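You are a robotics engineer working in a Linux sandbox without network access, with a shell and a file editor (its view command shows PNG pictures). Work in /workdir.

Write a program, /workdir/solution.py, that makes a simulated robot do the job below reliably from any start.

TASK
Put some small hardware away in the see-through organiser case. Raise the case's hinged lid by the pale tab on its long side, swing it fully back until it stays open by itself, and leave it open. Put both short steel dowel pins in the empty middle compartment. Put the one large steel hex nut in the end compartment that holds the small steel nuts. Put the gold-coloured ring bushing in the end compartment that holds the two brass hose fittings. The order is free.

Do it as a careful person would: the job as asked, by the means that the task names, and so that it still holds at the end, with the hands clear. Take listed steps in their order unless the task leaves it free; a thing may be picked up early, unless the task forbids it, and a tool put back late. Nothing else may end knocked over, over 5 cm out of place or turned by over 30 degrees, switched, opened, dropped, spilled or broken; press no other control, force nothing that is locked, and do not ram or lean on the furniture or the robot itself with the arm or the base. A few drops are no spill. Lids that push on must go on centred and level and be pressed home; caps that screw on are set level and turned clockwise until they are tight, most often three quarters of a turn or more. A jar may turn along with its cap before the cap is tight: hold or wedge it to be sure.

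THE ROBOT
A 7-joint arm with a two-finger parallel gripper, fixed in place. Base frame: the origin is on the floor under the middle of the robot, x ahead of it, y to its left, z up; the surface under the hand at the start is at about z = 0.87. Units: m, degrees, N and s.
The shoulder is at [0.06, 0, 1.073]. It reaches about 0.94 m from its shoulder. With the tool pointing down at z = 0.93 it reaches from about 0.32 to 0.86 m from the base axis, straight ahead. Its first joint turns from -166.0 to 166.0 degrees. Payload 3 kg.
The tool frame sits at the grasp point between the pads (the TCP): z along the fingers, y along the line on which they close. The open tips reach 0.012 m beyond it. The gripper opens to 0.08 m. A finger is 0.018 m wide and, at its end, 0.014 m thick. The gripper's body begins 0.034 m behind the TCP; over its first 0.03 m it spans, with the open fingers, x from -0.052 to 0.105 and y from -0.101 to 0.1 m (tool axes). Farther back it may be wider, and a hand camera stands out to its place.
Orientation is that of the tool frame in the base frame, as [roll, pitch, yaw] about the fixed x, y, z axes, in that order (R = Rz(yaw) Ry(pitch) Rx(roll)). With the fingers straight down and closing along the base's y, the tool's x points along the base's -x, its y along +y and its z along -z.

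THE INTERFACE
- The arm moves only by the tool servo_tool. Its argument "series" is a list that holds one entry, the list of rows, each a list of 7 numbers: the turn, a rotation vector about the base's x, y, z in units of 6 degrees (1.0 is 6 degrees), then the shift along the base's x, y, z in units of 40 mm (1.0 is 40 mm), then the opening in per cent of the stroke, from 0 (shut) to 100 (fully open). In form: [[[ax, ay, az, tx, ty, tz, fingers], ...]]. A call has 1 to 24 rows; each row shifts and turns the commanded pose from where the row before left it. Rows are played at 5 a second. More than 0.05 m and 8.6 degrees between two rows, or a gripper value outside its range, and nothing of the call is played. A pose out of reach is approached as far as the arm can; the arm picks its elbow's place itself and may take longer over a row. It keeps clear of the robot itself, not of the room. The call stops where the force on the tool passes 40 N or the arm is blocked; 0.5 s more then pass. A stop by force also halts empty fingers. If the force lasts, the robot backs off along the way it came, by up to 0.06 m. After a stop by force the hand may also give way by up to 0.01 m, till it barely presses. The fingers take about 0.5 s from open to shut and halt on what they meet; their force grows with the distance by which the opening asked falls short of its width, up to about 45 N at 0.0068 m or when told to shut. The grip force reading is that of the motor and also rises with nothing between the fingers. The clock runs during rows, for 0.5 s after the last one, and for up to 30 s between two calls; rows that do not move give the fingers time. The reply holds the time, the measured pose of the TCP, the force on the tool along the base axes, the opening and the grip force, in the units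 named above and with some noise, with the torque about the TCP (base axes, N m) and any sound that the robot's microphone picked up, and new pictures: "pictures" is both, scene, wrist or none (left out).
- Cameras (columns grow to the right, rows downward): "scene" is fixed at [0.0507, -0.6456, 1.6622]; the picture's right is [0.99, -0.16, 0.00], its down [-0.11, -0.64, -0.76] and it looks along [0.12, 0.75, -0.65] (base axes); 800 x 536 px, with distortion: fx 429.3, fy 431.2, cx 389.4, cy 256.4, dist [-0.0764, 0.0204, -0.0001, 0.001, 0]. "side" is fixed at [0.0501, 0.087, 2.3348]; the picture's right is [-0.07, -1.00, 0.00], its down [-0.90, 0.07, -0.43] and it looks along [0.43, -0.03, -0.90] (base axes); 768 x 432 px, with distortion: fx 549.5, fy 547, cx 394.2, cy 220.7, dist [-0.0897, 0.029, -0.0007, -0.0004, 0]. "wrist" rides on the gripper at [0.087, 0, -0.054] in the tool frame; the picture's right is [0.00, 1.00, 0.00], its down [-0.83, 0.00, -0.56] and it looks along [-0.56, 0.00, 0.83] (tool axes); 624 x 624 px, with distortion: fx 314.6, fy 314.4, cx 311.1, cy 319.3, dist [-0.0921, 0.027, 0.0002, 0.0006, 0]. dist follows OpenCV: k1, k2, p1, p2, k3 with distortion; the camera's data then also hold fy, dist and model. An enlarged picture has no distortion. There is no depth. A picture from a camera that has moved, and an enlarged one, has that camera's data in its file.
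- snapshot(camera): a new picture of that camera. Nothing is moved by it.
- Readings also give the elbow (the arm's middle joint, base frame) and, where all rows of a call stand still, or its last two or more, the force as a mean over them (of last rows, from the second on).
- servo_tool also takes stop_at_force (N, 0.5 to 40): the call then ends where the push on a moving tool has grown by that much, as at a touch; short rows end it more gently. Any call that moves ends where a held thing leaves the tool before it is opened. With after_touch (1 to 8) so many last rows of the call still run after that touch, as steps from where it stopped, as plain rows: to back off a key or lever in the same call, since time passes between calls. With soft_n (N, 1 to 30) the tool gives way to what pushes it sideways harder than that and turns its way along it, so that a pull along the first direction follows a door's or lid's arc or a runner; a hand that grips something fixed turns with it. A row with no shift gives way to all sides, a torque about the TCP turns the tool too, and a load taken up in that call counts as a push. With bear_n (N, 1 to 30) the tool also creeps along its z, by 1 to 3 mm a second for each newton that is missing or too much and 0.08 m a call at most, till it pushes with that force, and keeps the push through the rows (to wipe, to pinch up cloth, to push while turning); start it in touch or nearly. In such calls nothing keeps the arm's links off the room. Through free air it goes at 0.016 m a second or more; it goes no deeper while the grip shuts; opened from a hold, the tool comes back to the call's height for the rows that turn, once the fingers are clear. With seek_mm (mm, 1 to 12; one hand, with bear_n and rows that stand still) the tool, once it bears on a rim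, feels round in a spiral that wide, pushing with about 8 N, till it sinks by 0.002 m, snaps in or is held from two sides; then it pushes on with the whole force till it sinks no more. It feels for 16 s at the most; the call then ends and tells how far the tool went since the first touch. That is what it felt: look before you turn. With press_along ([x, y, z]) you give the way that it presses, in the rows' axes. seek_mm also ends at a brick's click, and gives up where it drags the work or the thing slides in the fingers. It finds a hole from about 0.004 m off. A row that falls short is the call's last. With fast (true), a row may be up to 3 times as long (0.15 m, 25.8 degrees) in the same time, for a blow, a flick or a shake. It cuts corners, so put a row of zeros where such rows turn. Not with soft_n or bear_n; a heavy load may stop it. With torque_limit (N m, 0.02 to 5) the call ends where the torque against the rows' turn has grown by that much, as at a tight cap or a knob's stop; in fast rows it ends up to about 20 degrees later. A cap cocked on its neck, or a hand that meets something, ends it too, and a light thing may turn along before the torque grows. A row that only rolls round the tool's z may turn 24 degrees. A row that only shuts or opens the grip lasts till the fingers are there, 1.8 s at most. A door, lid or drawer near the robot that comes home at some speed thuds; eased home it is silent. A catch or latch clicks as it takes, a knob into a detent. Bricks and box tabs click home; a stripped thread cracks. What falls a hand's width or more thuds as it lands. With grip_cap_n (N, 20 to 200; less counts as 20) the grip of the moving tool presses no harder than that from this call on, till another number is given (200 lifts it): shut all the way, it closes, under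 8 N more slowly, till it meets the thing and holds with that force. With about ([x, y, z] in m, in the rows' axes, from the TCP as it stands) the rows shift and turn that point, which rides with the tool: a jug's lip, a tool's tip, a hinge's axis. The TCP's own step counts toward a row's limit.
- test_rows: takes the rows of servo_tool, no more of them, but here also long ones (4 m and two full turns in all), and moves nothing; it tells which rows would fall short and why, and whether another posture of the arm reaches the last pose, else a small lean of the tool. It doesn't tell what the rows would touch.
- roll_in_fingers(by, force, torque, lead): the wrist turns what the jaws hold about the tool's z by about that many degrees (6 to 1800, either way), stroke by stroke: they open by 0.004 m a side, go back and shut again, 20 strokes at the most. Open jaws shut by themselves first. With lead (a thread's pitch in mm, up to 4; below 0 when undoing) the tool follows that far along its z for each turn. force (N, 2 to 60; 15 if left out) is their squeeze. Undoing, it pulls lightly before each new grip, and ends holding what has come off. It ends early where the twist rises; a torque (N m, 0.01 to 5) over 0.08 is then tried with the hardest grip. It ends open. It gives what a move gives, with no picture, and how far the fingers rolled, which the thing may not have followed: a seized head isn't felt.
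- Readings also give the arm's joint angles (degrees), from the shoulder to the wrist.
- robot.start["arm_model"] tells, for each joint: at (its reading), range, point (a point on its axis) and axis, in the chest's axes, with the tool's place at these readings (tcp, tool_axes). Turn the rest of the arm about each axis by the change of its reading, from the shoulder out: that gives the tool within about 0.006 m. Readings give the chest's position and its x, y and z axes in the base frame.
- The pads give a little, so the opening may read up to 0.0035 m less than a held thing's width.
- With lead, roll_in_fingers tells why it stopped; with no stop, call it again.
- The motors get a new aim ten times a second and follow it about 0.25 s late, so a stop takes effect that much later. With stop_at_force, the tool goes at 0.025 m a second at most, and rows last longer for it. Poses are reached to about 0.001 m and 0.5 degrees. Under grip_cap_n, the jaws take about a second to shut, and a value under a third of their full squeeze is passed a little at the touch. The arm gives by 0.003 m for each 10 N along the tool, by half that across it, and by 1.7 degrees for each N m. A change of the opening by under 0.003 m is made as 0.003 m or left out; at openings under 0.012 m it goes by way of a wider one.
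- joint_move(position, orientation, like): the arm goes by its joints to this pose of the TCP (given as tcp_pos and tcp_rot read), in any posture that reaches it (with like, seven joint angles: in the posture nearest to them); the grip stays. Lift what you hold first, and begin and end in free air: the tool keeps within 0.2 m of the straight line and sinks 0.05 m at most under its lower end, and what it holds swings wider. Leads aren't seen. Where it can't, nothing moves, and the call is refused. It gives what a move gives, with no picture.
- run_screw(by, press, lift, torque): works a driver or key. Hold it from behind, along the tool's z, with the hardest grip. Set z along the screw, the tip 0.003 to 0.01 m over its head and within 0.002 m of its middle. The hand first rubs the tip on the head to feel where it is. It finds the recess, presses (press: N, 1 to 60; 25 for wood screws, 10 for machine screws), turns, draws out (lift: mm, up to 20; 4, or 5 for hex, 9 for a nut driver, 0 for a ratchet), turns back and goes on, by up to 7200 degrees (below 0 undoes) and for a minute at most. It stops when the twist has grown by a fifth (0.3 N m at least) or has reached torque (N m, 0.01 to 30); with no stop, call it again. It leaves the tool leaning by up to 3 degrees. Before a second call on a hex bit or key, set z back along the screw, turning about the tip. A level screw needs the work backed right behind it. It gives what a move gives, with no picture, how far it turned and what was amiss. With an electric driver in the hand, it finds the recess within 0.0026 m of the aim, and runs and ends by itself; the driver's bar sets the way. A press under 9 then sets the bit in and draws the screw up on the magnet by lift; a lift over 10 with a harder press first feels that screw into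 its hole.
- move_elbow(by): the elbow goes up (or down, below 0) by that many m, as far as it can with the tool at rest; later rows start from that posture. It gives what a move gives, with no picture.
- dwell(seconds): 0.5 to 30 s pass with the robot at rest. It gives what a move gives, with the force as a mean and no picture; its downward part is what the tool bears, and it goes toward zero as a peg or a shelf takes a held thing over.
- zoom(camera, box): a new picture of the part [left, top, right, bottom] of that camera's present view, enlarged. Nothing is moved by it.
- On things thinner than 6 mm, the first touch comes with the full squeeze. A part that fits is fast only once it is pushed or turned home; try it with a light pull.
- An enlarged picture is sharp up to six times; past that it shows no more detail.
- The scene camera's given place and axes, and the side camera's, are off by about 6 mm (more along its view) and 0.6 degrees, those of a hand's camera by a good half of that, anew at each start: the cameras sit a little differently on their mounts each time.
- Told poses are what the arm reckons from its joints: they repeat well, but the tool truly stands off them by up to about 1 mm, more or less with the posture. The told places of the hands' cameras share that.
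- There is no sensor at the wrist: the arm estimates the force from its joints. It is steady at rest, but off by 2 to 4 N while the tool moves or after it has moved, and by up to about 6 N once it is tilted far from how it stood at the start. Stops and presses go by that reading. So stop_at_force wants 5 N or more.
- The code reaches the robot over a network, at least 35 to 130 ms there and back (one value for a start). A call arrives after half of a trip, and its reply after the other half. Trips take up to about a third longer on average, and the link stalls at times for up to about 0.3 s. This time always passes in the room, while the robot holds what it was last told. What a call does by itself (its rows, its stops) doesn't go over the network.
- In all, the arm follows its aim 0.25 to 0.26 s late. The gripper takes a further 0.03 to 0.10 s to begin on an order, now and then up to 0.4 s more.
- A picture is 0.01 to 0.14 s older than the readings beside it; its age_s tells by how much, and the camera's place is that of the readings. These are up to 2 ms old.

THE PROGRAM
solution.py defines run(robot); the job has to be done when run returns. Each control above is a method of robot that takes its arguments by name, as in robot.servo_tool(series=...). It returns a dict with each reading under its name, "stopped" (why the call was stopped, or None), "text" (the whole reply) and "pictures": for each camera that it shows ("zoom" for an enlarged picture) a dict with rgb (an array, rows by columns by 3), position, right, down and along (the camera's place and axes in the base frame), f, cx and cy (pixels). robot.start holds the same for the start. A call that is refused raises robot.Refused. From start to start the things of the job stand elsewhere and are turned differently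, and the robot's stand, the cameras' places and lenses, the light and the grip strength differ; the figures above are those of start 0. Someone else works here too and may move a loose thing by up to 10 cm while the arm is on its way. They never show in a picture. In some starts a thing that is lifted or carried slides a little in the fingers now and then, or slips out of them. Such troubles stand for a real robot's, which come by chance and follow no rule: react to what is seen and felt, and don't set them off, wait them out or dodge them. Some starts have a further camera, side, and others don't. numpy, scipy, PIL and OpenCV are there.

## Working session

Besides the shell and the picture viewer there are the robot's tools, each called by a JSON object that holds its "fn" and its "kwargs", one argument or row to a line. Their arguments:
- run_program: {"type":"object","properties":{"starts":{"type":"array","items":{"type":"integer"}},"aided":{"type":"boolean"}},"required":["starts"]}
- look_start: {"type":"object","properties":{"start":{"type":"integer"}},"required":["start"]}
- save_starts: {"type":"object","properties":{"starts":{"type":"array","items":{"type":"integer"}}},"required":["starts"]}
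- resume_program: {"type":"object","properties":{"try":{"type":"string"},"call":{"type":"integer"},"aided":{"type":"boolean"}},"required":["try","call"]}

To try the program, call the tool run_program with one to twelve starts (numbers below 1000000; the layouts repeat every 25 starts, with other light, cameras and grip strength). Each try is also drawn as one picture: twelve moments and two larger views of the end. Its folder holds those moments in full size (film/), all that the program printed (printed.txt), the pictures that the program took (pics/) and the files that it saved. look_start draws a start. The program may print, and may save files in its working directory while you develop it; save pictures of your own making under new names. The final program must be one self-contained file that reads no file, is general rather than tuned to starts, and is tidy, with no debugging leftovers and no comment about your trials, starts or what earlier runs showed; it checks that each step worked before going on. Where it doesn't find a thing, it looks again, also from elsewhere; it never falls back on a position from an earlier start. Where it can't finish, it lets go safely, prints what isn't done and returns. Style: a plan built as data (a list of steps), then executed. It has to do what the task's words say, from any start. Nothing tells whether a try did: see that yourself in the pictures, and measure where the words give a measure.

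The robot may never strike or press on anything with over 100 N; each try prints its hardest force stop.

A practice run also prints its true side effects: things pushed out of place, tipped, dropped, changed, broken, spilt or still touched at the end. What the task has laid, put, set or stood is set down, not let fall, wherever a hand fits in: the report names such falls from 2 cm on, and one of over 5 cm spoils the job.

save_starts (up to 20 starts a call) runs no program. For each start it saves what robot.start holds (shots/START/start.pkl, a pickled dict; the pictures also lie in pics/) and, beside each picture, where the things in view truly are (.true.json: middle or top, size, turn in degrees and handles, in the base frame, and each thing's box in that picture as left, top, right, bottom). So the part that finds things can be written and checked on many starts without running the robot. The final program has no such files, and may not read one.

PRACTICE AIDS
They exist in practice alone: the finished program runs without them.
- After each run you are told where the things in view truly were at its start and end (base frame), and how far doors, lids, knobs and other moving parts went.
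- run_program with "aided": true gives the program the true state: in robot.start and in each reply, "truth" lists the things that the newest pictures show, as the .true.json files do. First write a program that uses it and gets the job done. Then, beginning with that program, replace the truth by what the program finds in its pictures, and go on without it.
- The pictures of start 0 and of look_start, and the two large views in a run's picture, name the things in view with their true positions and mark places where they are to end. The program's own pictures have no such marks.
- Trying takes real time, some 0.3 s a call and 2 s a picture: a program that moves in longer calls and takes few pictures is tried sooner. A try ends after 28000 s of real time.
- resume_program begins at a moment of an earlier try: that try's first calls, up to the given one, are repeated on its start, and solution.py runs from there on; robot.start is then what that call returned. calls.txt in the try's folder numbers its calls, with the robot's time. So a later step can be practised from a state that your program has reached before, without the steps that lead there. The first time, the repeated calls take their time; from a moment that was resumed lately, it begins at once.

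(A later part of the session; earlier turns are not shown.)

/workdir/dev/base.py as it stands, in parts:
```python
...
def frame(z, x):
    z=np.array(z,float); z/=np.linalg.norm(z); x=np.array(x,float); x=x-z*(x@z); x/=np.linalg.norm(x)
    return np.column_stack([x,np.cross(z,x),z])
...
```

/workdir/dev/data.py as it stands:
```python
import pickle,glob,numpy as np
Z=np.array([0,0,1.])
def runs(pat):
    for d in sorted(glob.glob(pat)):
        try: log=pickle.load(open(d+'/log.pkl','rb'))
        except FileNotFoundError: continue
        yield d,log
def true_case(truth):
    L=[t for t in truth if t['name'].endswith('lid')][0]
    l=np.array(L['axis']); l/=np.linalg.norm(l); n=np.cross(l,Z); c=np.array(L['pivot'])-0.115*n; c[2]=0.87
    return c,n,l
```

View /tmp/a.png

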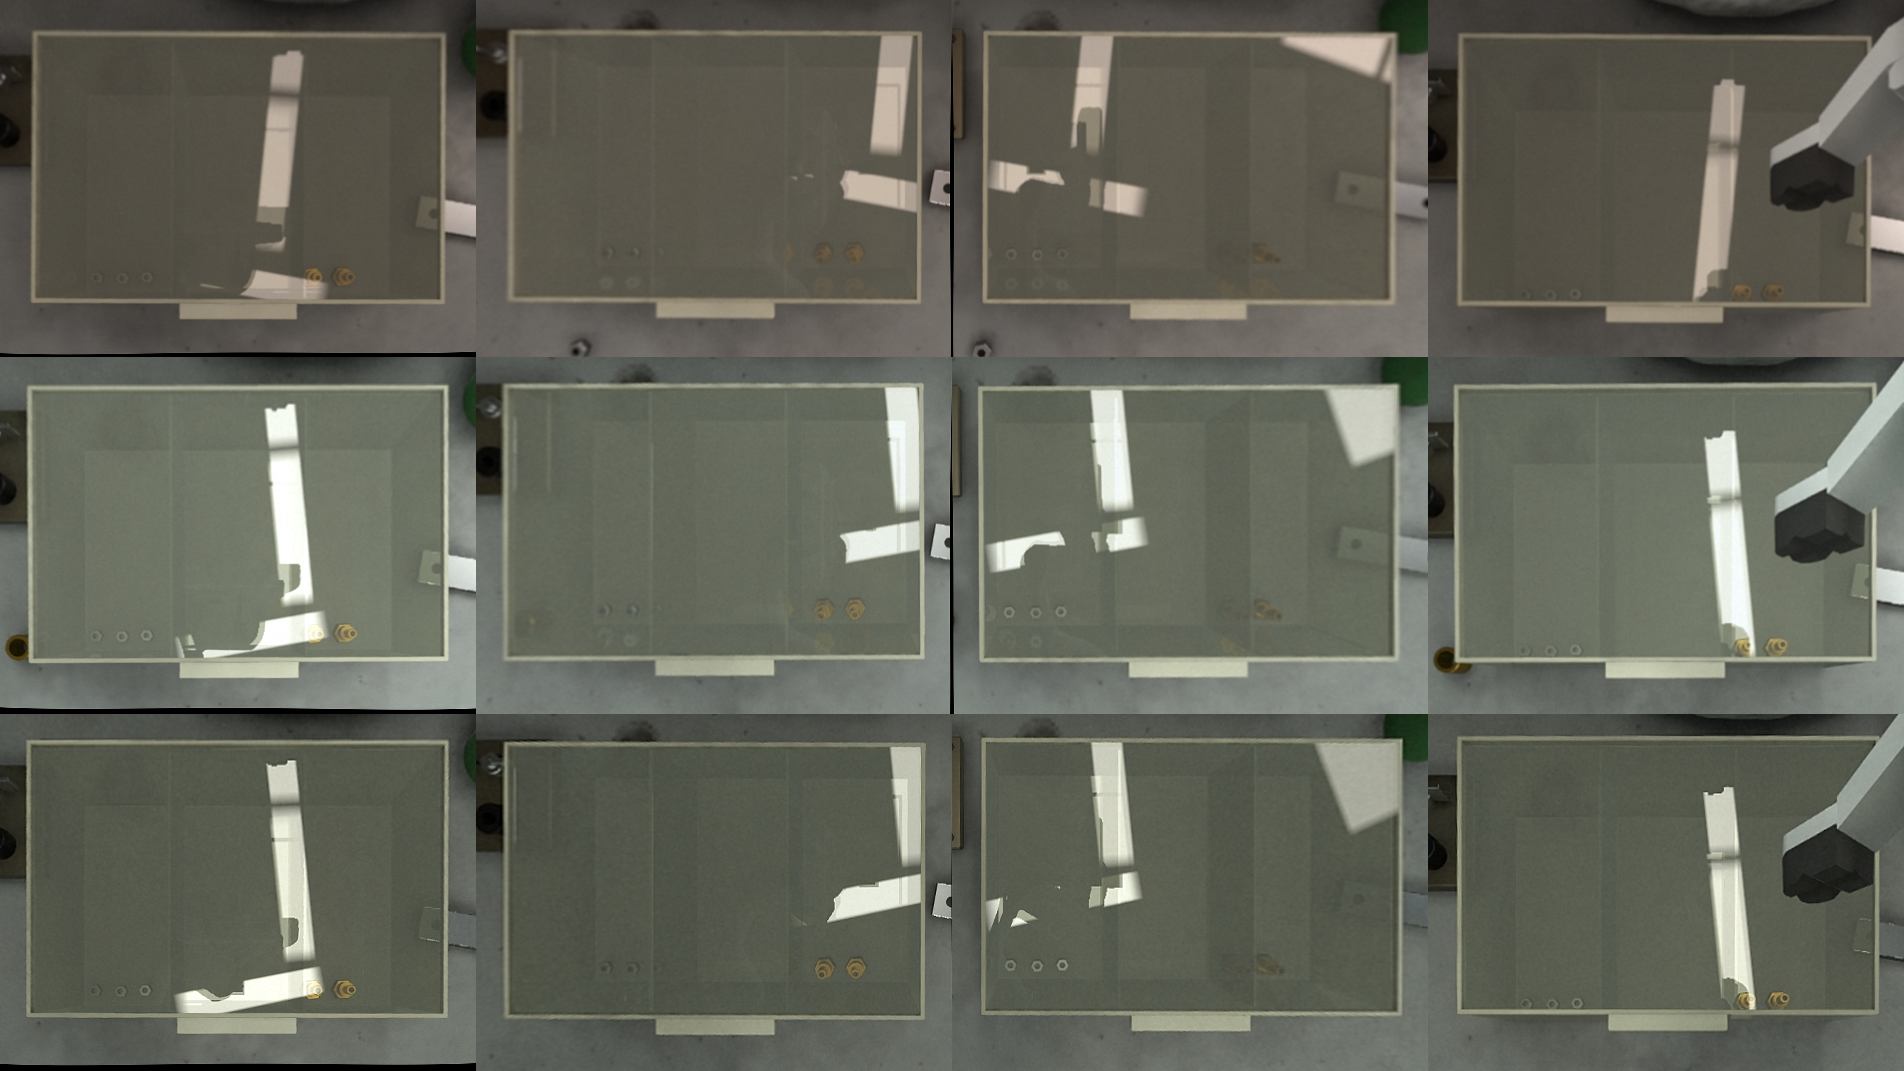

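```bash
mkdir -p /workdir/src; cd /workdir; cat > src/a_geometry.py <<'EOF'
"""Open the organiser case by its tab and put two pins, a nut and a bushing into it.

Lengths are in metres and angles in degrees; places are in the robot's base frame.
"""
from dataclasses import dataclass, field, replace

import cv2
import numpy as np
from scipy.optimize import least_squares, minimize
from scipy.spatial.transform import Rotation

UP = np.array([0.0, 0.0, 1.0])
BENCH_Z = 0.87
SHOULDER = np.array([0.06, 0.0, 1.073])
STROKE = 0.08


class Trouble(Exception):
    """A step did not work out."""


# ---------------------------------------------------------------- geometry

def level(angle):
    """The horizontal unit vector at this angle from the base's x."""
    return np.array([np.cos(np.radians(angle)), np.sin(np.radians(angle)), 0.0])


def turn(axis, angle):
    return Rotation.from_rotvec(np.asarray(axis, float) * angle, degrees=True).as_matrix()


def unit(vectors):
    return vectors / np.linalg.norm(vectors, axis=-1, keepdims=True)


def wrap(angle, middle=0.0):
    return (angle - middle + 180.0) % 360.0 - 180.0 + middle


def bearing(point):
    """The direction of a point as seen from the arm's first axis."""
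    return np.degrees(np.arctan2(point[1] - SHOULDER[1], point[0] - SHOULDER[0]))


def radius(point):
    return np.hypot(*(point - SHOULDER)[:2])


def at_height(point, z):
    return np.array([point[0], point[1], z])


def around(angle, distance, z):
    return at_height(SHOULDER + distance * level(angle), z)


def hand(heading, lean=0.0, roll=0.0):
    """Tool axes with the fingers down and the camera looking along `heading`.

    `lean` turns the hand about its closing line, camera up; `roll` turns it about its x.
    """
    upright = np.column_stack([-level(heading), level(heading + 90), -UP])
    return upright @ turn([1, 0, 0], roll) @ turn([0, 1, 0], lean)


# ---------------------------------------------------------------- pictures

class View:
    """One picture of the wrist camera, with the means to measure in it.

    `mount` is a shared array: the camera's true offset from its told place (three shifts and
    a rotation vector, in its own axes). It is filled in when the camera is calibrated.
    """

    def __init__(self, picture, mount, gap):
        self.rgb = picture["rgb"].astype(np.float32)
        self.shade = np.log(self.rgb.mean(axis=2) + 8)
        self.told_place = np.array(picture["position"], float)
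        self.told_axes = np.column_stack([picture[k] for k in ("right", "down", "along")])
        self.focal = np.array([picture["f"], picture.get("fy", picture["f"])])
        self.middle = np.array([picture["cx"], picture["cy"]])
        self.dist = picture.get("dist", np.zeros(5))
        self.mount, self.gap = mount, gap

    @property
    def place(self):
        return self.told_place + self.told_axes @ self.mount[:3]

    def project(self, points):
        """Pixels of points, and whether each is in the picture and not behind the hand."""
        axes = self.told_axes @ Rotation.from_rotvec(self.mount[3:]).as_matrix()
        local = (points - self.place) @ axes
        depth = np.maximum(local[..., 2], 1e-6)
        x, y = np.clip(local[..., 0] / depth, -2, 2), np.clip(local[..., 1] / depth, -2, 2)
        k1, k2, p1, p2, k3 = self.dist
        r2 = x * x + y * y
        gain = 1 + r2 * (k1 + r2 * (k2 + r2 * k3))
        pixels = np.stack([x * gain + 2 * p1 * x * y + p2 * (r2 + 2 * x * x),
                           y * gain + 2 * p2 * x * y + p1 * (r2 + 2 * y * y)], axis=-1)
        pixels = pixels * self.focal + self.middle
        inside = np.all((pixels > 2) & (pixels < np.array(self.shade.shape[::-1]) - 3), axis=-1)
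        clear = (y < 0.23) | ((y < 0.72) & (np.abs(x) < (self.gap / 2 - 0.005) / 0.105))
        return pixels, inside & clear & (local[..., 2] > 0.01)

    def sample(self, image, points):
        """Values of an image of this view at a 2-D array of points, and which are seen."""
        pixels, seen = self.project(points)
        values = cv2.remap(image, pixels.astype(np.float32), None, cv2.INTER_LINEAR,
                           borderMode=cv2.BORDER_REPLICATE)
        return values, seen


def grid(centre, half, step, yaw=0.0):
    """A level square of points: rows run along `yaw`, columns to the left of it."""
    ticks = np.arange(-round(half / step), round(half / step) + 1) * step
    return centre + ticks[:, None, None] * level(yaw) + ticks[None, :, None] * level(yaw + 90)


def shifted(image, rows, columns):
    return np.roll(image, (-rows, -columns), axis=(0, 1))
EOF
cat > src/b_case.py <<'EOF'


# ---------------------------------------------------------------- the case

CASE_HALF = np.array([0.115, 0.175])     # half its depth and half its length
CASE_HEIGHT = 0.094
FLOOR_HEIGHT = 0.003
HINGE_HEIGHT = 0.097
COMPARTMENT_PITCH = 0.1165
RIM_HALF = np.array([0.113, 0.173])      # middle line of the lid's pale rim
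RIM_WIDTH = 0.004
RIM_FACE = 0.003                         # its faces lie this far off the lid's middle plane
TAB_REACH = 0.247                        # from the hinge to the tab's edge
TAB_HALF = 0.05


@dataclass(frozen=True)
class Case:
    """The case: the middle of its foot, the direction from tab to hinge, the lid's angle."""
    foot: np.ndarray
    yaw: float
    lid: float = 0.0

    @property
    def axes(self):
        """Rows: backward (toward the hinge), to the left, up."""
        return np.array([level(self.yaw), level(self.yaw + 90), UP])

    def point(self, back, left, up):
        return self.foot + np.stack(np.broadcast_arrays(back, left, up), axis=-1) @ self.axes

    def local(self, points):
        return (points - self.foot) @ self.axes.T

    def on_lid(self, out, left, off):
        """A point `out` from the hinge and `off` the lid's middle plane, toward its top."""
        cos, sin = np.cos(np.radians(self.lid)), np.sin(np.radians(self.lid))
        return self.point(CASE_HALF[0] - out * cos + off * sin, left,
                          HINGE_HEIGHT + out * sin + off * cos)

    def rim(self):
        """Points along the upper face of the lid's rim, and the rim's direction at each."""
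        depth, length = RIM_HALF
        along = np.linspace(-0.95, 0.95, 40) * length
        beside_tab = along[np.abs(along) > TAB_HALF + 0.005]
        across = np.linspace(-0.92, 0.92, 26) * depth
        sides = [(-depth, along), (depth, beside_tab), (across, length), (across, -length)]
        face = RIM_FACE if self.lid < 90 else -RIM_FACE
        lines = [self.on_lid(CASE_HALF[0] + out, left, face) for out, left in sides]
        ways = [np.broadcast_to(unit(line[-1] - line[0]), line.shape) for line in lines]
        return np.vstack(lines), np.vstack(ways)


def search_case(view):
    """The best match for the shut lid's rim and tab in a picture: (share of rim seen, case)."""
    step = 0.002
    centre = at_height(around(bearing(view.place), 0.55, 0), BENCH_Z + HINGE_HEIGHT + RIM_FACE)
    shade, seen = view.sample(cv2.GaussianBlur(view.shade, (0, 0), 0.7), grid(centre, 0.56, step))
    size = len(shade)
    depth, length = np.round(RIM_HALF / step).astype(int)
    best = (-1.0, None, None)
    for yaw in np.arange(0, 180, 2.0):
        spin = cv2.getRotationMatrix2D((size // 2, size // 2), -yaw, 1)
        image = cv2.warpAffine(shade, spin, (size, size), borderMode=cv2.BORDER_REPLICATE)
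        valid = cv2.warpAffine(seen.astype(np.uint8), spin, (size, size))
        score = 0
        for (rows, columns), extent, apart in (((1, 0), length, depth), ((0, 1), depth, length)):
            smooth = cv2.blur(image, (1 + 4 * rows, 1 + 4 * columns))
            ridge = smooth - np.maximum(shifted(smooth, 3 * rows, 3 * columns),
                                        shifted(smooth, -3 * rows, -3 * columns))
            ridge = cv2.dilate(np.clip(ridge / 0.06 - 0.4, 0, 1) * valid,
                               np.ones((1 + 4 * rows, 1 + 4 * columns)))
            line = cv2.blur(ridge, (1 + 2 * extent * rows, 1 + 2 * extent * columns),
                            borderType=cv2.BORDER_CONSTANT)
            score += sum(shifted(line, k * rows, k * columns) for k in (apart, -apart)) / 4
        _, top, _, (column, row) = cv2.minMaxLoc(score)
        if top > best[0]:
            offset = (row - size // 2) * level(yaw) + (column - size // 2) * level(yaw + 90)
            best = (top, at_height(centre + offset * step, BENCH_Z), yaw)
    share, foot, yaw = best
    return share, max((Case(foot, yaw), Case(foot, yaw - 180)), key=lambda c: tab_contrast(view, c))


def tab_contrast(view, case):
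    """How much paler the place of the tab is than what lies just beyond it and beside it."""
    left = np.linspace(-0.8, 0.8, 12)[None, :] * TAB_HALF
    on, beyond, right_of, left_of = (
        np.median(view.sample(view.shade, case.on_lid(TAB_REACH + out, left + aside, RIM_FACE))[0])
        for out, aside in ((-0.007, 0), (0.012, 0), (-0.007, -0.11), (-0.007, 0.11)))
    return on - np.median([beyond, right_of, left_of])


def rim_profiles(view, case, offsets):
    """How much the picture looks like the rim at these offsets across it, point by point.

    Returns the strengths, the places that they belong to, and which rim points are in view.
    """
    points, ways = case.rim()
    across = unit(np.cross(ways, points - view.place))
    places = points[:, None] + offsets[None, :, None] * across[:, None]
    smooth = cv2.GaussianBlur(view.shade, (0, 0), 0.6)

    def strip(aside):
        return np.mean([view.sample(smooth, places + (aside * across + k * ways)[:, None])[0]
                        for k in (-0.003, -0.001, 0.001, 0.003)], axis=0)

    rise = strip(-0.25 * RIM_WIDTH) - strip(-RIM_WIDTH)
    fall = strip(0.25 * RIM_WIDTH) - strip(RIM_WIDTH)
    strength = np.sqrt(np.maximum(rise, 0) * np.maximum(fall, 0))
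    return strength, places, view.project(places)[1].all(axis=1)


def rim_share(view, case):
    """The share of the rim points in view at which the picture shows the rim."""
    strength, _, seen = rim_profiles(view, case, np.linspace(-0.002, 0.002, 5))
    return np.sum((strength.max(axis=1) > 0.04) & seen) / max(seen.sum(), 25)


def fit_case(views, case, freedom, reaches=(0.012, 0.005, 0.003)):
    """Move the case's model, and the camera's mount, until the rim lies on the pictures.

    `freedom` tells how far each unknown may plausibly be off: x, y, z, yaw, the lid's angle,
    then the mount's shift and its turn. Zero holds an unknown fast.
    """
    scale = np.repeat(freedom, [1, 1, 1, 1, 1, 3, 3]) * np.r_[np.ones(8), np.radians([1, 1, 1])]
    mount = views[0].mount
    first_mount = mount.copy()

    def adopt(unknowns):
        change = unknowns * scale
        mount[:] = first_mount + change[5:]
        return Case(case.foot + change[:3], case.yaw + change[3], case.lid + change[4])

    def misses(unknowns, marks):
        points, ways = adopt(unknowns).rim()
        errors = []
        for view, found, pixels in marks:
            here = view.project(points[found])[0]
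            way = unit(view.project(points[found] + 0.002 * ways[found])[0] - here)
            errors.append((pixels - here)[:, 0] * way[:, 1] - (pixels - here)[:, 1] * way[:, 0])
        errors = np.concatenate(errors) / 0.7
        return np.r_[np.sign(errors) * np.sqrt(np.log1p(errors ** 2)), unknowns]

    unknowns = np.zeros(len(scale))
    for reach in reaches:
        marks = []
        for view in views:
            offsets = np.arange(-reach, reach + 1e-6, 0.00025)
            strength, places, seen = rim_profiles(view, adopt(unknowns), offsets)
            found = np.flatnonzero(seen & (strength.max(axis=1) > 0.04))
            peaks = places[found, strength[found].argmax(axis=1)]
            marks.append((view, found, view.project(peaks)[0]))
        unknowns = least_squares(misses, unknowns, args=(marks,), diff_step=1e-4, max_nfev=25).x
    return adopt(unknowns)
EOF
cat > /tmp/t.py <<'EOF'
import time
exec(open('src/a_geometry.py').read()); exec(open('src/b_case.py').read()); exec(open('dev/data.py').read())
np.set_printoptions(precision=1,suppress=True,linewidth=200)
for d,log in runs('runs/008_*'):
    c,n,l=true_case(log[-1]['truth']); yaw=np.degrees(np.arctan2(n[1],n[0])); T=Case(c,yaw)
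    mount=np.zeros(6); out=[]; t0=time.time(); best=(0,None)
    for e in log:
        if e['tag']=='ring':
            v=View(e['pic'],mount,e['gap']); s,C=search_case(v)
            out.append(f"{s:.2f}/{np.linalg.norm(C.foot-c)*1000:.0f}/{wrap(C.yaw-yaw):.0f}/{tab_contrast(v,C):.2f}")
            if s>best[0]: best=(s,C)
    t1=time.time()
    vs=[View(e['pic'],mount,e['gap']) for e in log if e['tag']=='case']
    C=fit_case(vs,best[1],[0.02,0.02,0.002,3,0,0.003,0.4])
    print(d[-2:],*out,'| err',T.local(C.foot)*1000,'%.2f'%wrap(C.yaw-yaw),'mount',mount[:3]*1000,np.degrees(mount[3:]),np.array([rim_share(v,C)*100 for v in vs]).astype(int),'%.1f %.1f'%(t1-t0,time.time()-t1))
EOF
python3 /tmp/t.py
```

```text
25 0.67/9/0/0.04 0.84/8/0/-0.05 0.41/5/-180/0.04 0.15/573/-54/0.01 | err [-0.3  0.2  2.3] 0.23 mount [ 0.8  0.8 -4.2] [-0.2  0.1 -0.5] [97 95 89 96] 1.9 0.4
26 0.57/7/-1/0.80 0.87/5/-1/0.64 0.44/5/-1/0.56 0.26/470/89/0.06 | err [-0.3 -1.2  0.7] -0.21 mount [ 0.5 -3.4  5.2] [ 0.2 -0.1 -0. ] [97 95 91 96] 2.0 0.3
27 0.52/8/1/0.09 0.90/3/-1/0.67 0.32/9/-3/-0.11 0.31/431/-91/0.07 | err [-0.7  0.4  1.4] -0.03 mount [ 1.3 -0.  -0.2] [ 0.   0.1 -0.3] [97 94 87 97] 1.8 0.3
28 0.90/7/1/0.67 0.59/5/179/-0.02 0.27/345/3/0.21 0.12/704/-81/0.06 | err [-1.  -0.6  2. ] 0.26 mount [ 4.2  3.3 -2. ] [ 0.5  0.  -0.2] [98 84 88 97] 1.9 0.3
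29 0.51/5/0/0.72 0.90/1/0/0.63 0.31/4/-2/0.33 0.23/444/-90/0.08 | err [1.1 0.9 2.1] 0.48 mount [2.2 1.7 1.9] [ 0.1 -0.1 -0.4] [98 85 88 97] 2.0 0.4
30 0.53/6/1/0.70 0.91/3/1/0.77 0.31/147/-179/0.01 0.29/422/-89/0.09 | err [0.5 0.3 1.7] 0.02 mount [ 0.7 -0.5 -1.7] [ 0.1 -0.1  0. ] [98 86 88 96] 1.8 0.3
31 0.59/4/-1/0.55 0.78/3/-1/0.47 0.37/5/179/0.01 0.16/518/81/0.08 | err [0.9 0.9 1.3] 0.03 mount [1.3 1.2 1.6] [-0.1 -0.  -0.4] [99 94 90 97] 1.7 0.3
32 0.46/4/-1/0.80 0.91/1/1/0.61 0.52/4/1/0.80 0.34/365/-89/0.06 | err [-0.8 -0.2  1.9] 0.14 mount [ 1.1 -1.7  1.3] [-0.4 -0.2 -0.1] [98 86 85 97] 1.6 0.3
33 0.91/3/-1/0.43 0.49/5/-1/0.45 0.17/904/-103/0.00 0.13/889/-111/-0.01 | err [ 1.7 -0.6  1.3] -0.04 mount [-1.  -0.5  2.9] [ 0.  -0.1 -0.1] [100  87  85  98] 1.6 0.3
34 0.63/7/0/0.72 0.84/2/0/0.51 0.40/3/0/0.00 0.14/500/42/0.02 | err [0.  0.2 2.7] 0.28 mount [ 1.6 -1.4  3.3] [ 0.1 -0.2 -0.4] [ 99  95  93 100] 1.8 0.3
35 0.64/4/0/0.69 0.78/2/0/0.56 0.40/5/-180/0.00 0.16/776/-112/-0.04 | err [-1.6  0.2  1.3] 0.20 mount [-0.3  0.3 -1.2] [-0.2  0.4  0.1] [97 95 89 96] 1.9 0.3
36 0.90/2/1/0.74 0.77/4/1/0.51 0.35/3/179/0.00 0.14/796/-13/0.05 | err [0.1 0.3 4.4] 0.67 mount [0.3 3.4 1.4] [ 0.   0.4 -0.4] [98 92 88 96] 1.8 0.4
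```

```bash
cd /workdir; ls; ls src dev runs; cat src/a_geometry.py; cat src/b_case.py
```

```text
dev
pics
runs
shots
solution.py
src
start0
dev:
base.py
data.py
kin.py
mont.py

runs:
002_start0
003_start0
004_start14
005_start4
006_start6
007_start6
008_start25
008_start26
008_start27
008_start28
008_start29
008_start30
008_start31
008_start32
008_start33
008_start34
008_start35
008_start36

src:
a_geometry.py
b_case.py
"""Open the organiser case by its tab and put two pins, a nut and a bushing into it.

Lengths are in metres and angles in degrees; places are in the robot's base frame.
"""
from dataclasses import dataclass, field, replace

import cv2
import numpy as np
from scipy.optimize import least_squares, minimize
from scipy.spatial.transform import Rotation

UP = np.array([0.0, 0.0, 1.0])
BENCH_Z = 0.87
SHOULDER = np.array([0.06, 0.0, 1.073])
STROKE = 0.08


class Trouble(Exception):
    """A step did not work out."""


# ---------------------------------------------------------------- geometry

def level(angle):
    """The horizontal unit vector at this angle from the base's x."""
    return np.array([np.cos(np.radians(angle)), np.sin(np.radians(angle)), 0.0])


def turn(axis, angle):
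    return Rotation.from_rotvec(np.asarray(axis, float) * angle, degrees=True).as_matrix()


def unit(vectors):
    return vectors / np.linalg.norm(vectors, axis=-1, keepdims=True)


def wrap(angle, middle=0.0):
    return (angle - middle + 180.0) % 360.0 - 180.0 + middle


def bearing(point):
    """The direction of a point as seen from the arm's first axis."""
    return np.degrees(np.arctan2(point[1] - SHOULDER[1], point[0] - SHOULDER[0]))


def radius(point):
    return np.hypot(*(point - SHOULDER)[:2])


def at_height(point, z):
    return np.array([point[0], point[1], z])


def around(angle, distance, z):
    return at_height(SHOULDER + distance * level(angle), z)


def hand(heading, lean=0.0, roll=0.0):
    """Tool axes with the fingers down and the camera looking along `heading`.

    `lean` turns the hand about its closing line, camera up; `roll` turns it about its x.
    """
    upright = np.column_stack([-level(heading), level(heading + 90), -UP])
    return upright @ turn([1, 0, 0], roll) @ turn([0, 1, 0], lean)


# ---------------------------------------------------------------- pictures

class View:
    """One picture of the wrist camera, with the means to measure in it.

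    `mount` is a shared array: the camera's true offset from its told place (three shifts and
    a rotation vector, in its own axes). It is filled in when the camera is calibrated.
    """

    def __init__(self, picture, mount, gap):
        self.rgb = picture["rgb"].astype(np.float32)
        self.shade = np.log(self.rgb.mean(axis=2) + 8)
        self.told_place = np.array(picture["position"], float)
        self.told_axes = np.column_stack([picture[k] for k in ("right", "down", "along")])
        self.focal = np.array([picture["f"], picture.get("fy", picture["f"])])
        self.middle = np.array([picture["cx"], picture["cy"]])
        self.dist = picture.get("dist", np.zeros(5))
        self.mount, self.gap = mount, gap

    @property
    def place(self):
        return self.told_place + self.told_axes @ self.mount[:3]

    def project(self, points):
        """Pixels of points, and whether each is in the picture and not behind the hand."""
        axes = self.told_axes @ Rotation.from_rotvec(self.mount[3:]).as_matrix()
        local = (points - self.place) @ axes
        depth = np.maximum(local[..., 2], 1e-6)
        x, y = np.clip(local[..., 0] / depth, -2, 2), np.clip(local[..., 1] / depth, -2, 2)
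        k1, k2, p1, p2, k3 = self.dist
        r2 = x * x + y * y
        gain = 1 + r2 * (k1 + r2 * (k2 + r2 * k3))
        pixels = np.stack([x * gain + 2 * p1 * x * y + p2 * (r2 + 2 * x * x),
                           y * gain + 2 * p2 * x * y + p1 * (r2 + 2 * y * y)], axis=-1)
        pixels = pixels * self.focal + self.middle
        inside = np.all((pixels > 2) & (pixels < np.array(self.shade.shape[::-1]) - 3), axis=-1)
        clear = (y < 0.23) | ((y < 0.72) & (np.abs(x) < (self.gap / 2 - 0.005) / 0.105))
        return pixels, inside & clear & (local[..., 2] > 0.01)

    def sample(self, image, points):
        """Values of an image of this view at a 2-D array of points, and which are seen."""
        pixels, seen = self.project(points)
        values = cv2.remap(image, pixels.astype(np.float32), None, cv2.INTER_LINEAR,
                           borderMode=cv2.BORDER_REPLICATE)
        return values, seen


def grid(centre, half, step, yaw=0.0):
    """A level square of points: rows run along `yaw`, columns to the left of it."""
    ticks = np.arange(-round(half / step), round(half / step) + 1) * step
    return centre + ticks[:, None, None] * level(yaw) + ticks[None, :, None] * level(yaw + 90)


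def shifted(image, rows, columns):
    return np.roll(image, (-rows, -columns), axis=(0, 1))


# ---------------------------------------------------------------- the case

CASE_HALF = np.array([0.115, 0.175])     # half its depth and half its length
CASE_HEIGHT = 0.094
FLOOR_HEIGHT = 0.003
HINGE_HEIGHT = 0.097
COMPARTMENT_PITCH = 0.1165
RIM_HALF = np.array([0.113, 0.173])      # middle line of the lid's pale rim
RIM_WIDTH = 0.004
RIM_FACE = 0.003                         # its faces lie this far off the lid's middle plane
TAB_REACH = 0.247                        # from the hinge to the tab's edge
TAB_HALF = 0.05


@dataclass(frozen=True)
class Case:
    """The case: the middle of its foot, the direction from tab to hinge, the lid's angle."""
    foot: np.ndarray
    yaw: float
    lid: float = 0.0

    @property
    def axes(self):
        """Rows: backward (toward the hinge), to the left, up."""
        return np.array([level(self.yaw), level(self.yaw + 90), UP])

    def point(self, back, left, up):
        return self.foot + np.stack(np.broadcast_arrays(back, left, up), axis=-1) @ self.axes

    def local(self, points):
        return (points - self.foot) @ self.axes.T

    def on_lid(self, out, left, off):
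        """A point `out` from the hinge and `off` the lid's middle plane, toward its top."""
        cos, sin = np.cos(np.radians(self.lid)), np.sin(np.radians(self.lid))
        return self.point(CASE_HALF[0] - out * cos + off * sin, left,
                          HINGE_HEIGHT + out * sin + off * cos)

    def rim(self):
        """Points along the upper face of the lid's rim, and the rim's direction at each."""
        depth, length = RIM_HALF
        along = np.linspace(-0.95, 0.95, 40) * length
        beside_tab = along[np.abs(along) > TAB_HALF + 0.005]
        across = np.linspace(-0.92, 0.92, 26) * depth
        sides = [(-depth, along), (depth, beside_tab), (across, length), (across, -length)]
        face = RIM_FACE if self.lid < 90 else -RIM_FACE
        lines = [self.on_lid(CASE_HALF[0] + out, left, face) for out, left in sides]
        ways = [np.broadcast_to(unit(line[-1] - line[0]), line.shape) for line in lines]
        return np.vstack(lines), np.vstack(ways)


def search_case(view):
    """The best match for the shut lid's rim and tab in a picture: (share of rim seen, case)."""
    step = 0.002
    centre = at_height(around(bearing(view.place), 0.55, 0), BENCH_Z + HINGE_HEIGHT + RIM_FACE)
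    shade, seen = view.sample(cv2.GaussianBlur(view.shade, (0, 0), 0.7), grid(centre, 0.56, step))
    size = len(shade)
    depth, length = np.round(RIM_HALF / step).astype(int)
    best = (-1.0, None, None)
    for yaw in np.arange(0, 180, 2.0):
        spin = cv2.getRotationMatrix2D((size // 2, size // 2), -yaw, 1)
        image = cv2.warpAffine(shade, spin, (size, size), borderMode=cv2.BORDER_REPLICATE)
        valid = cv2.warpAffine(seen.astype(np.uint8), spin, (size, size))
        score = 0
        for (rows, columns), extent, apart in (((1, 0), length, depth), ((0, 1), depth, length)):
            smooth = cv2.blur(image, (1 + 4 * rows, 1 + 4 * columns))
            ridge = smooth - np.maximum(shifted(smooth, 3 * rows, 3 * columns),
                                        shifted(smooth, -3 * rows, -3 * columns))
            ridge = cv2.dilate(np.clip(ridge / 0.06 - 0.4, 0, 1) * valid,
                               np.ones((1 + 4 * rows, 1 + 4 * columns)))
            line = cv2.blur(ridge, (1 + 2 * extent * rows, 1 + 2 * extent * columns),
                            borderType=cv2.BORDER_CONSTANT)
            score += sum(shifted(line, k * rows, k * columns) for k in (apart, -apart)) / 4
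        _, top, _, (column, row) = cv2.minMaxLoc(score)
        if top > best[0]:
            offset = (row - size // 2) * level(yaw) + (column - size // 2) * level(yaw + 90)
            best = (top, at_height(centre + offset * step, BENCH_Z), yaw)
    share, foot, yaw = best
    return share, max((Case(foot, yaw), Case(foot, yaw - 180)), key=lambda c: tab_contrast(view, c))


def tab_contrast(view, case):
    """How much paler the place of the tab is than what lies just beyond it and beside it."""
    left = np.linspace(-0.8, 0.8, 12)[None, :] * TAB_HALF
    on, beyond, right_of, left_of = (
        np.median(view.sample(view.shade, case.on_lid(TAB_REACH + out, left + aside, RIM_FACE))[0])
        for out, aside in ((-0.007, 0), (0.012, 0), (-0.007, -0.11), (-0.007, 0.11)))
    return on - np.median([beyond, right_of, left_of])


def rim_profiles(view, case, offsets):
    """How much the picture looks like the rim at these offsets across it, point by point.

    Returns the strengths, the places that they belong to, and which rim points are in view.
    """
    points, ways = case.rim()
    across = unit(np.cross(ways, points - view.place))
    places = points[:, None] + offsets[None, :, None] * across[:, None]
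    smooth = cv2.GaussianBlur(view.shade, (0, 0), 0.6)

    def strip(aside):
        return np.mean([view.sample(smooth, places + (aside * across + k * ways)[:, None])[0]
                        for k in (-0.003, -0.001, 0.001, 0.003)], axis=0)

    rise = strip(-0.25 * RIM_WIDTH) - strip(-RIM_WIDTH)
    fall = strip(0.25 * RIM_WIDTH) - strip(RIM_WIDTH)
    strength = np.sqrt(np.maximum(rise, 0) * np.maximum(fall, 0))
    return strength, places, view.project(places)[1].all(axis=1)


def rim_share(view, case):
    """The share of the rim points in view at which the picture shows the rim."""
    strength, _, seen = rim_profiles(view, case, np.linspace(-0.002, 0.002, 5))
    return np.sum((strength.max(axis=1) > 0.04) & seen) / max(seen.sum(), 25)


def fit_case(views, case, freedom, reaches=(0.012, 0.005, 0.003)):
    """Move the case's model, and the camera's mount, until the rim lies on the pictures.

    `freedom` tells how far each unknown may plausibly be off: x, y, z, yaw, the lid's angle,
    then the mount's shift and its turn. Zero holds an unknown fast.
    """
    scale = np.repeat(freedom, [1, 1, 1, 1, 1, 3, 3]) * np.r_[np.ones(8), np.radians([1, 1, 1])]
    mount = views[0].mount
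    first_mount = mount.copy()

    def adopt(unknowns):
        change = unknowns * scale
        mount[:] = first_mount + change[5:]
        return Case(case.foot + change[:3], case.yaw + change[3], case.lid + change[4])

    def misses(unknowns, marks):
        points, ways = adopt(unknowns).rim()
        errors = []
        for view, found, pixels in marks:
            here = view.project(points[found])[0]
            way = unit(view.project(points[found] + 0.002 * ways[found])[0] - here)
            errors.append((pixels - here)[:, 0] * way[:, 1] - (pixels - here)[:, 1] * way[:, 0])
        errors = np.concatenate(errors) / 0.7
        return np.r_[np.sign(errors) * np.sqrt(np.log1p(errors ** 2)), unknowns]

    unknowns = np.zeros(len(scale))
    for reach in reaches:
        marks = []
        for view in views:
            offsets = np.arange(-reach, reach + 1e-6, 0.00025)
            strength, places, seen = rim_profiles(view, adopt(unknowns), offsets)
            found = np.flatnonzero(seen & (strength.max(axis=1) > 0.04))
            peaks = places[found, strength[found].argmax(axis=1)]
            marks.append((view, found, view.project(peaks)[0]))
        unknowns = least_squares(misses, unknowns, args=(marks,), diff_step=1e-4, max_nfev=25).x
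    return adopt(unknowns)
```

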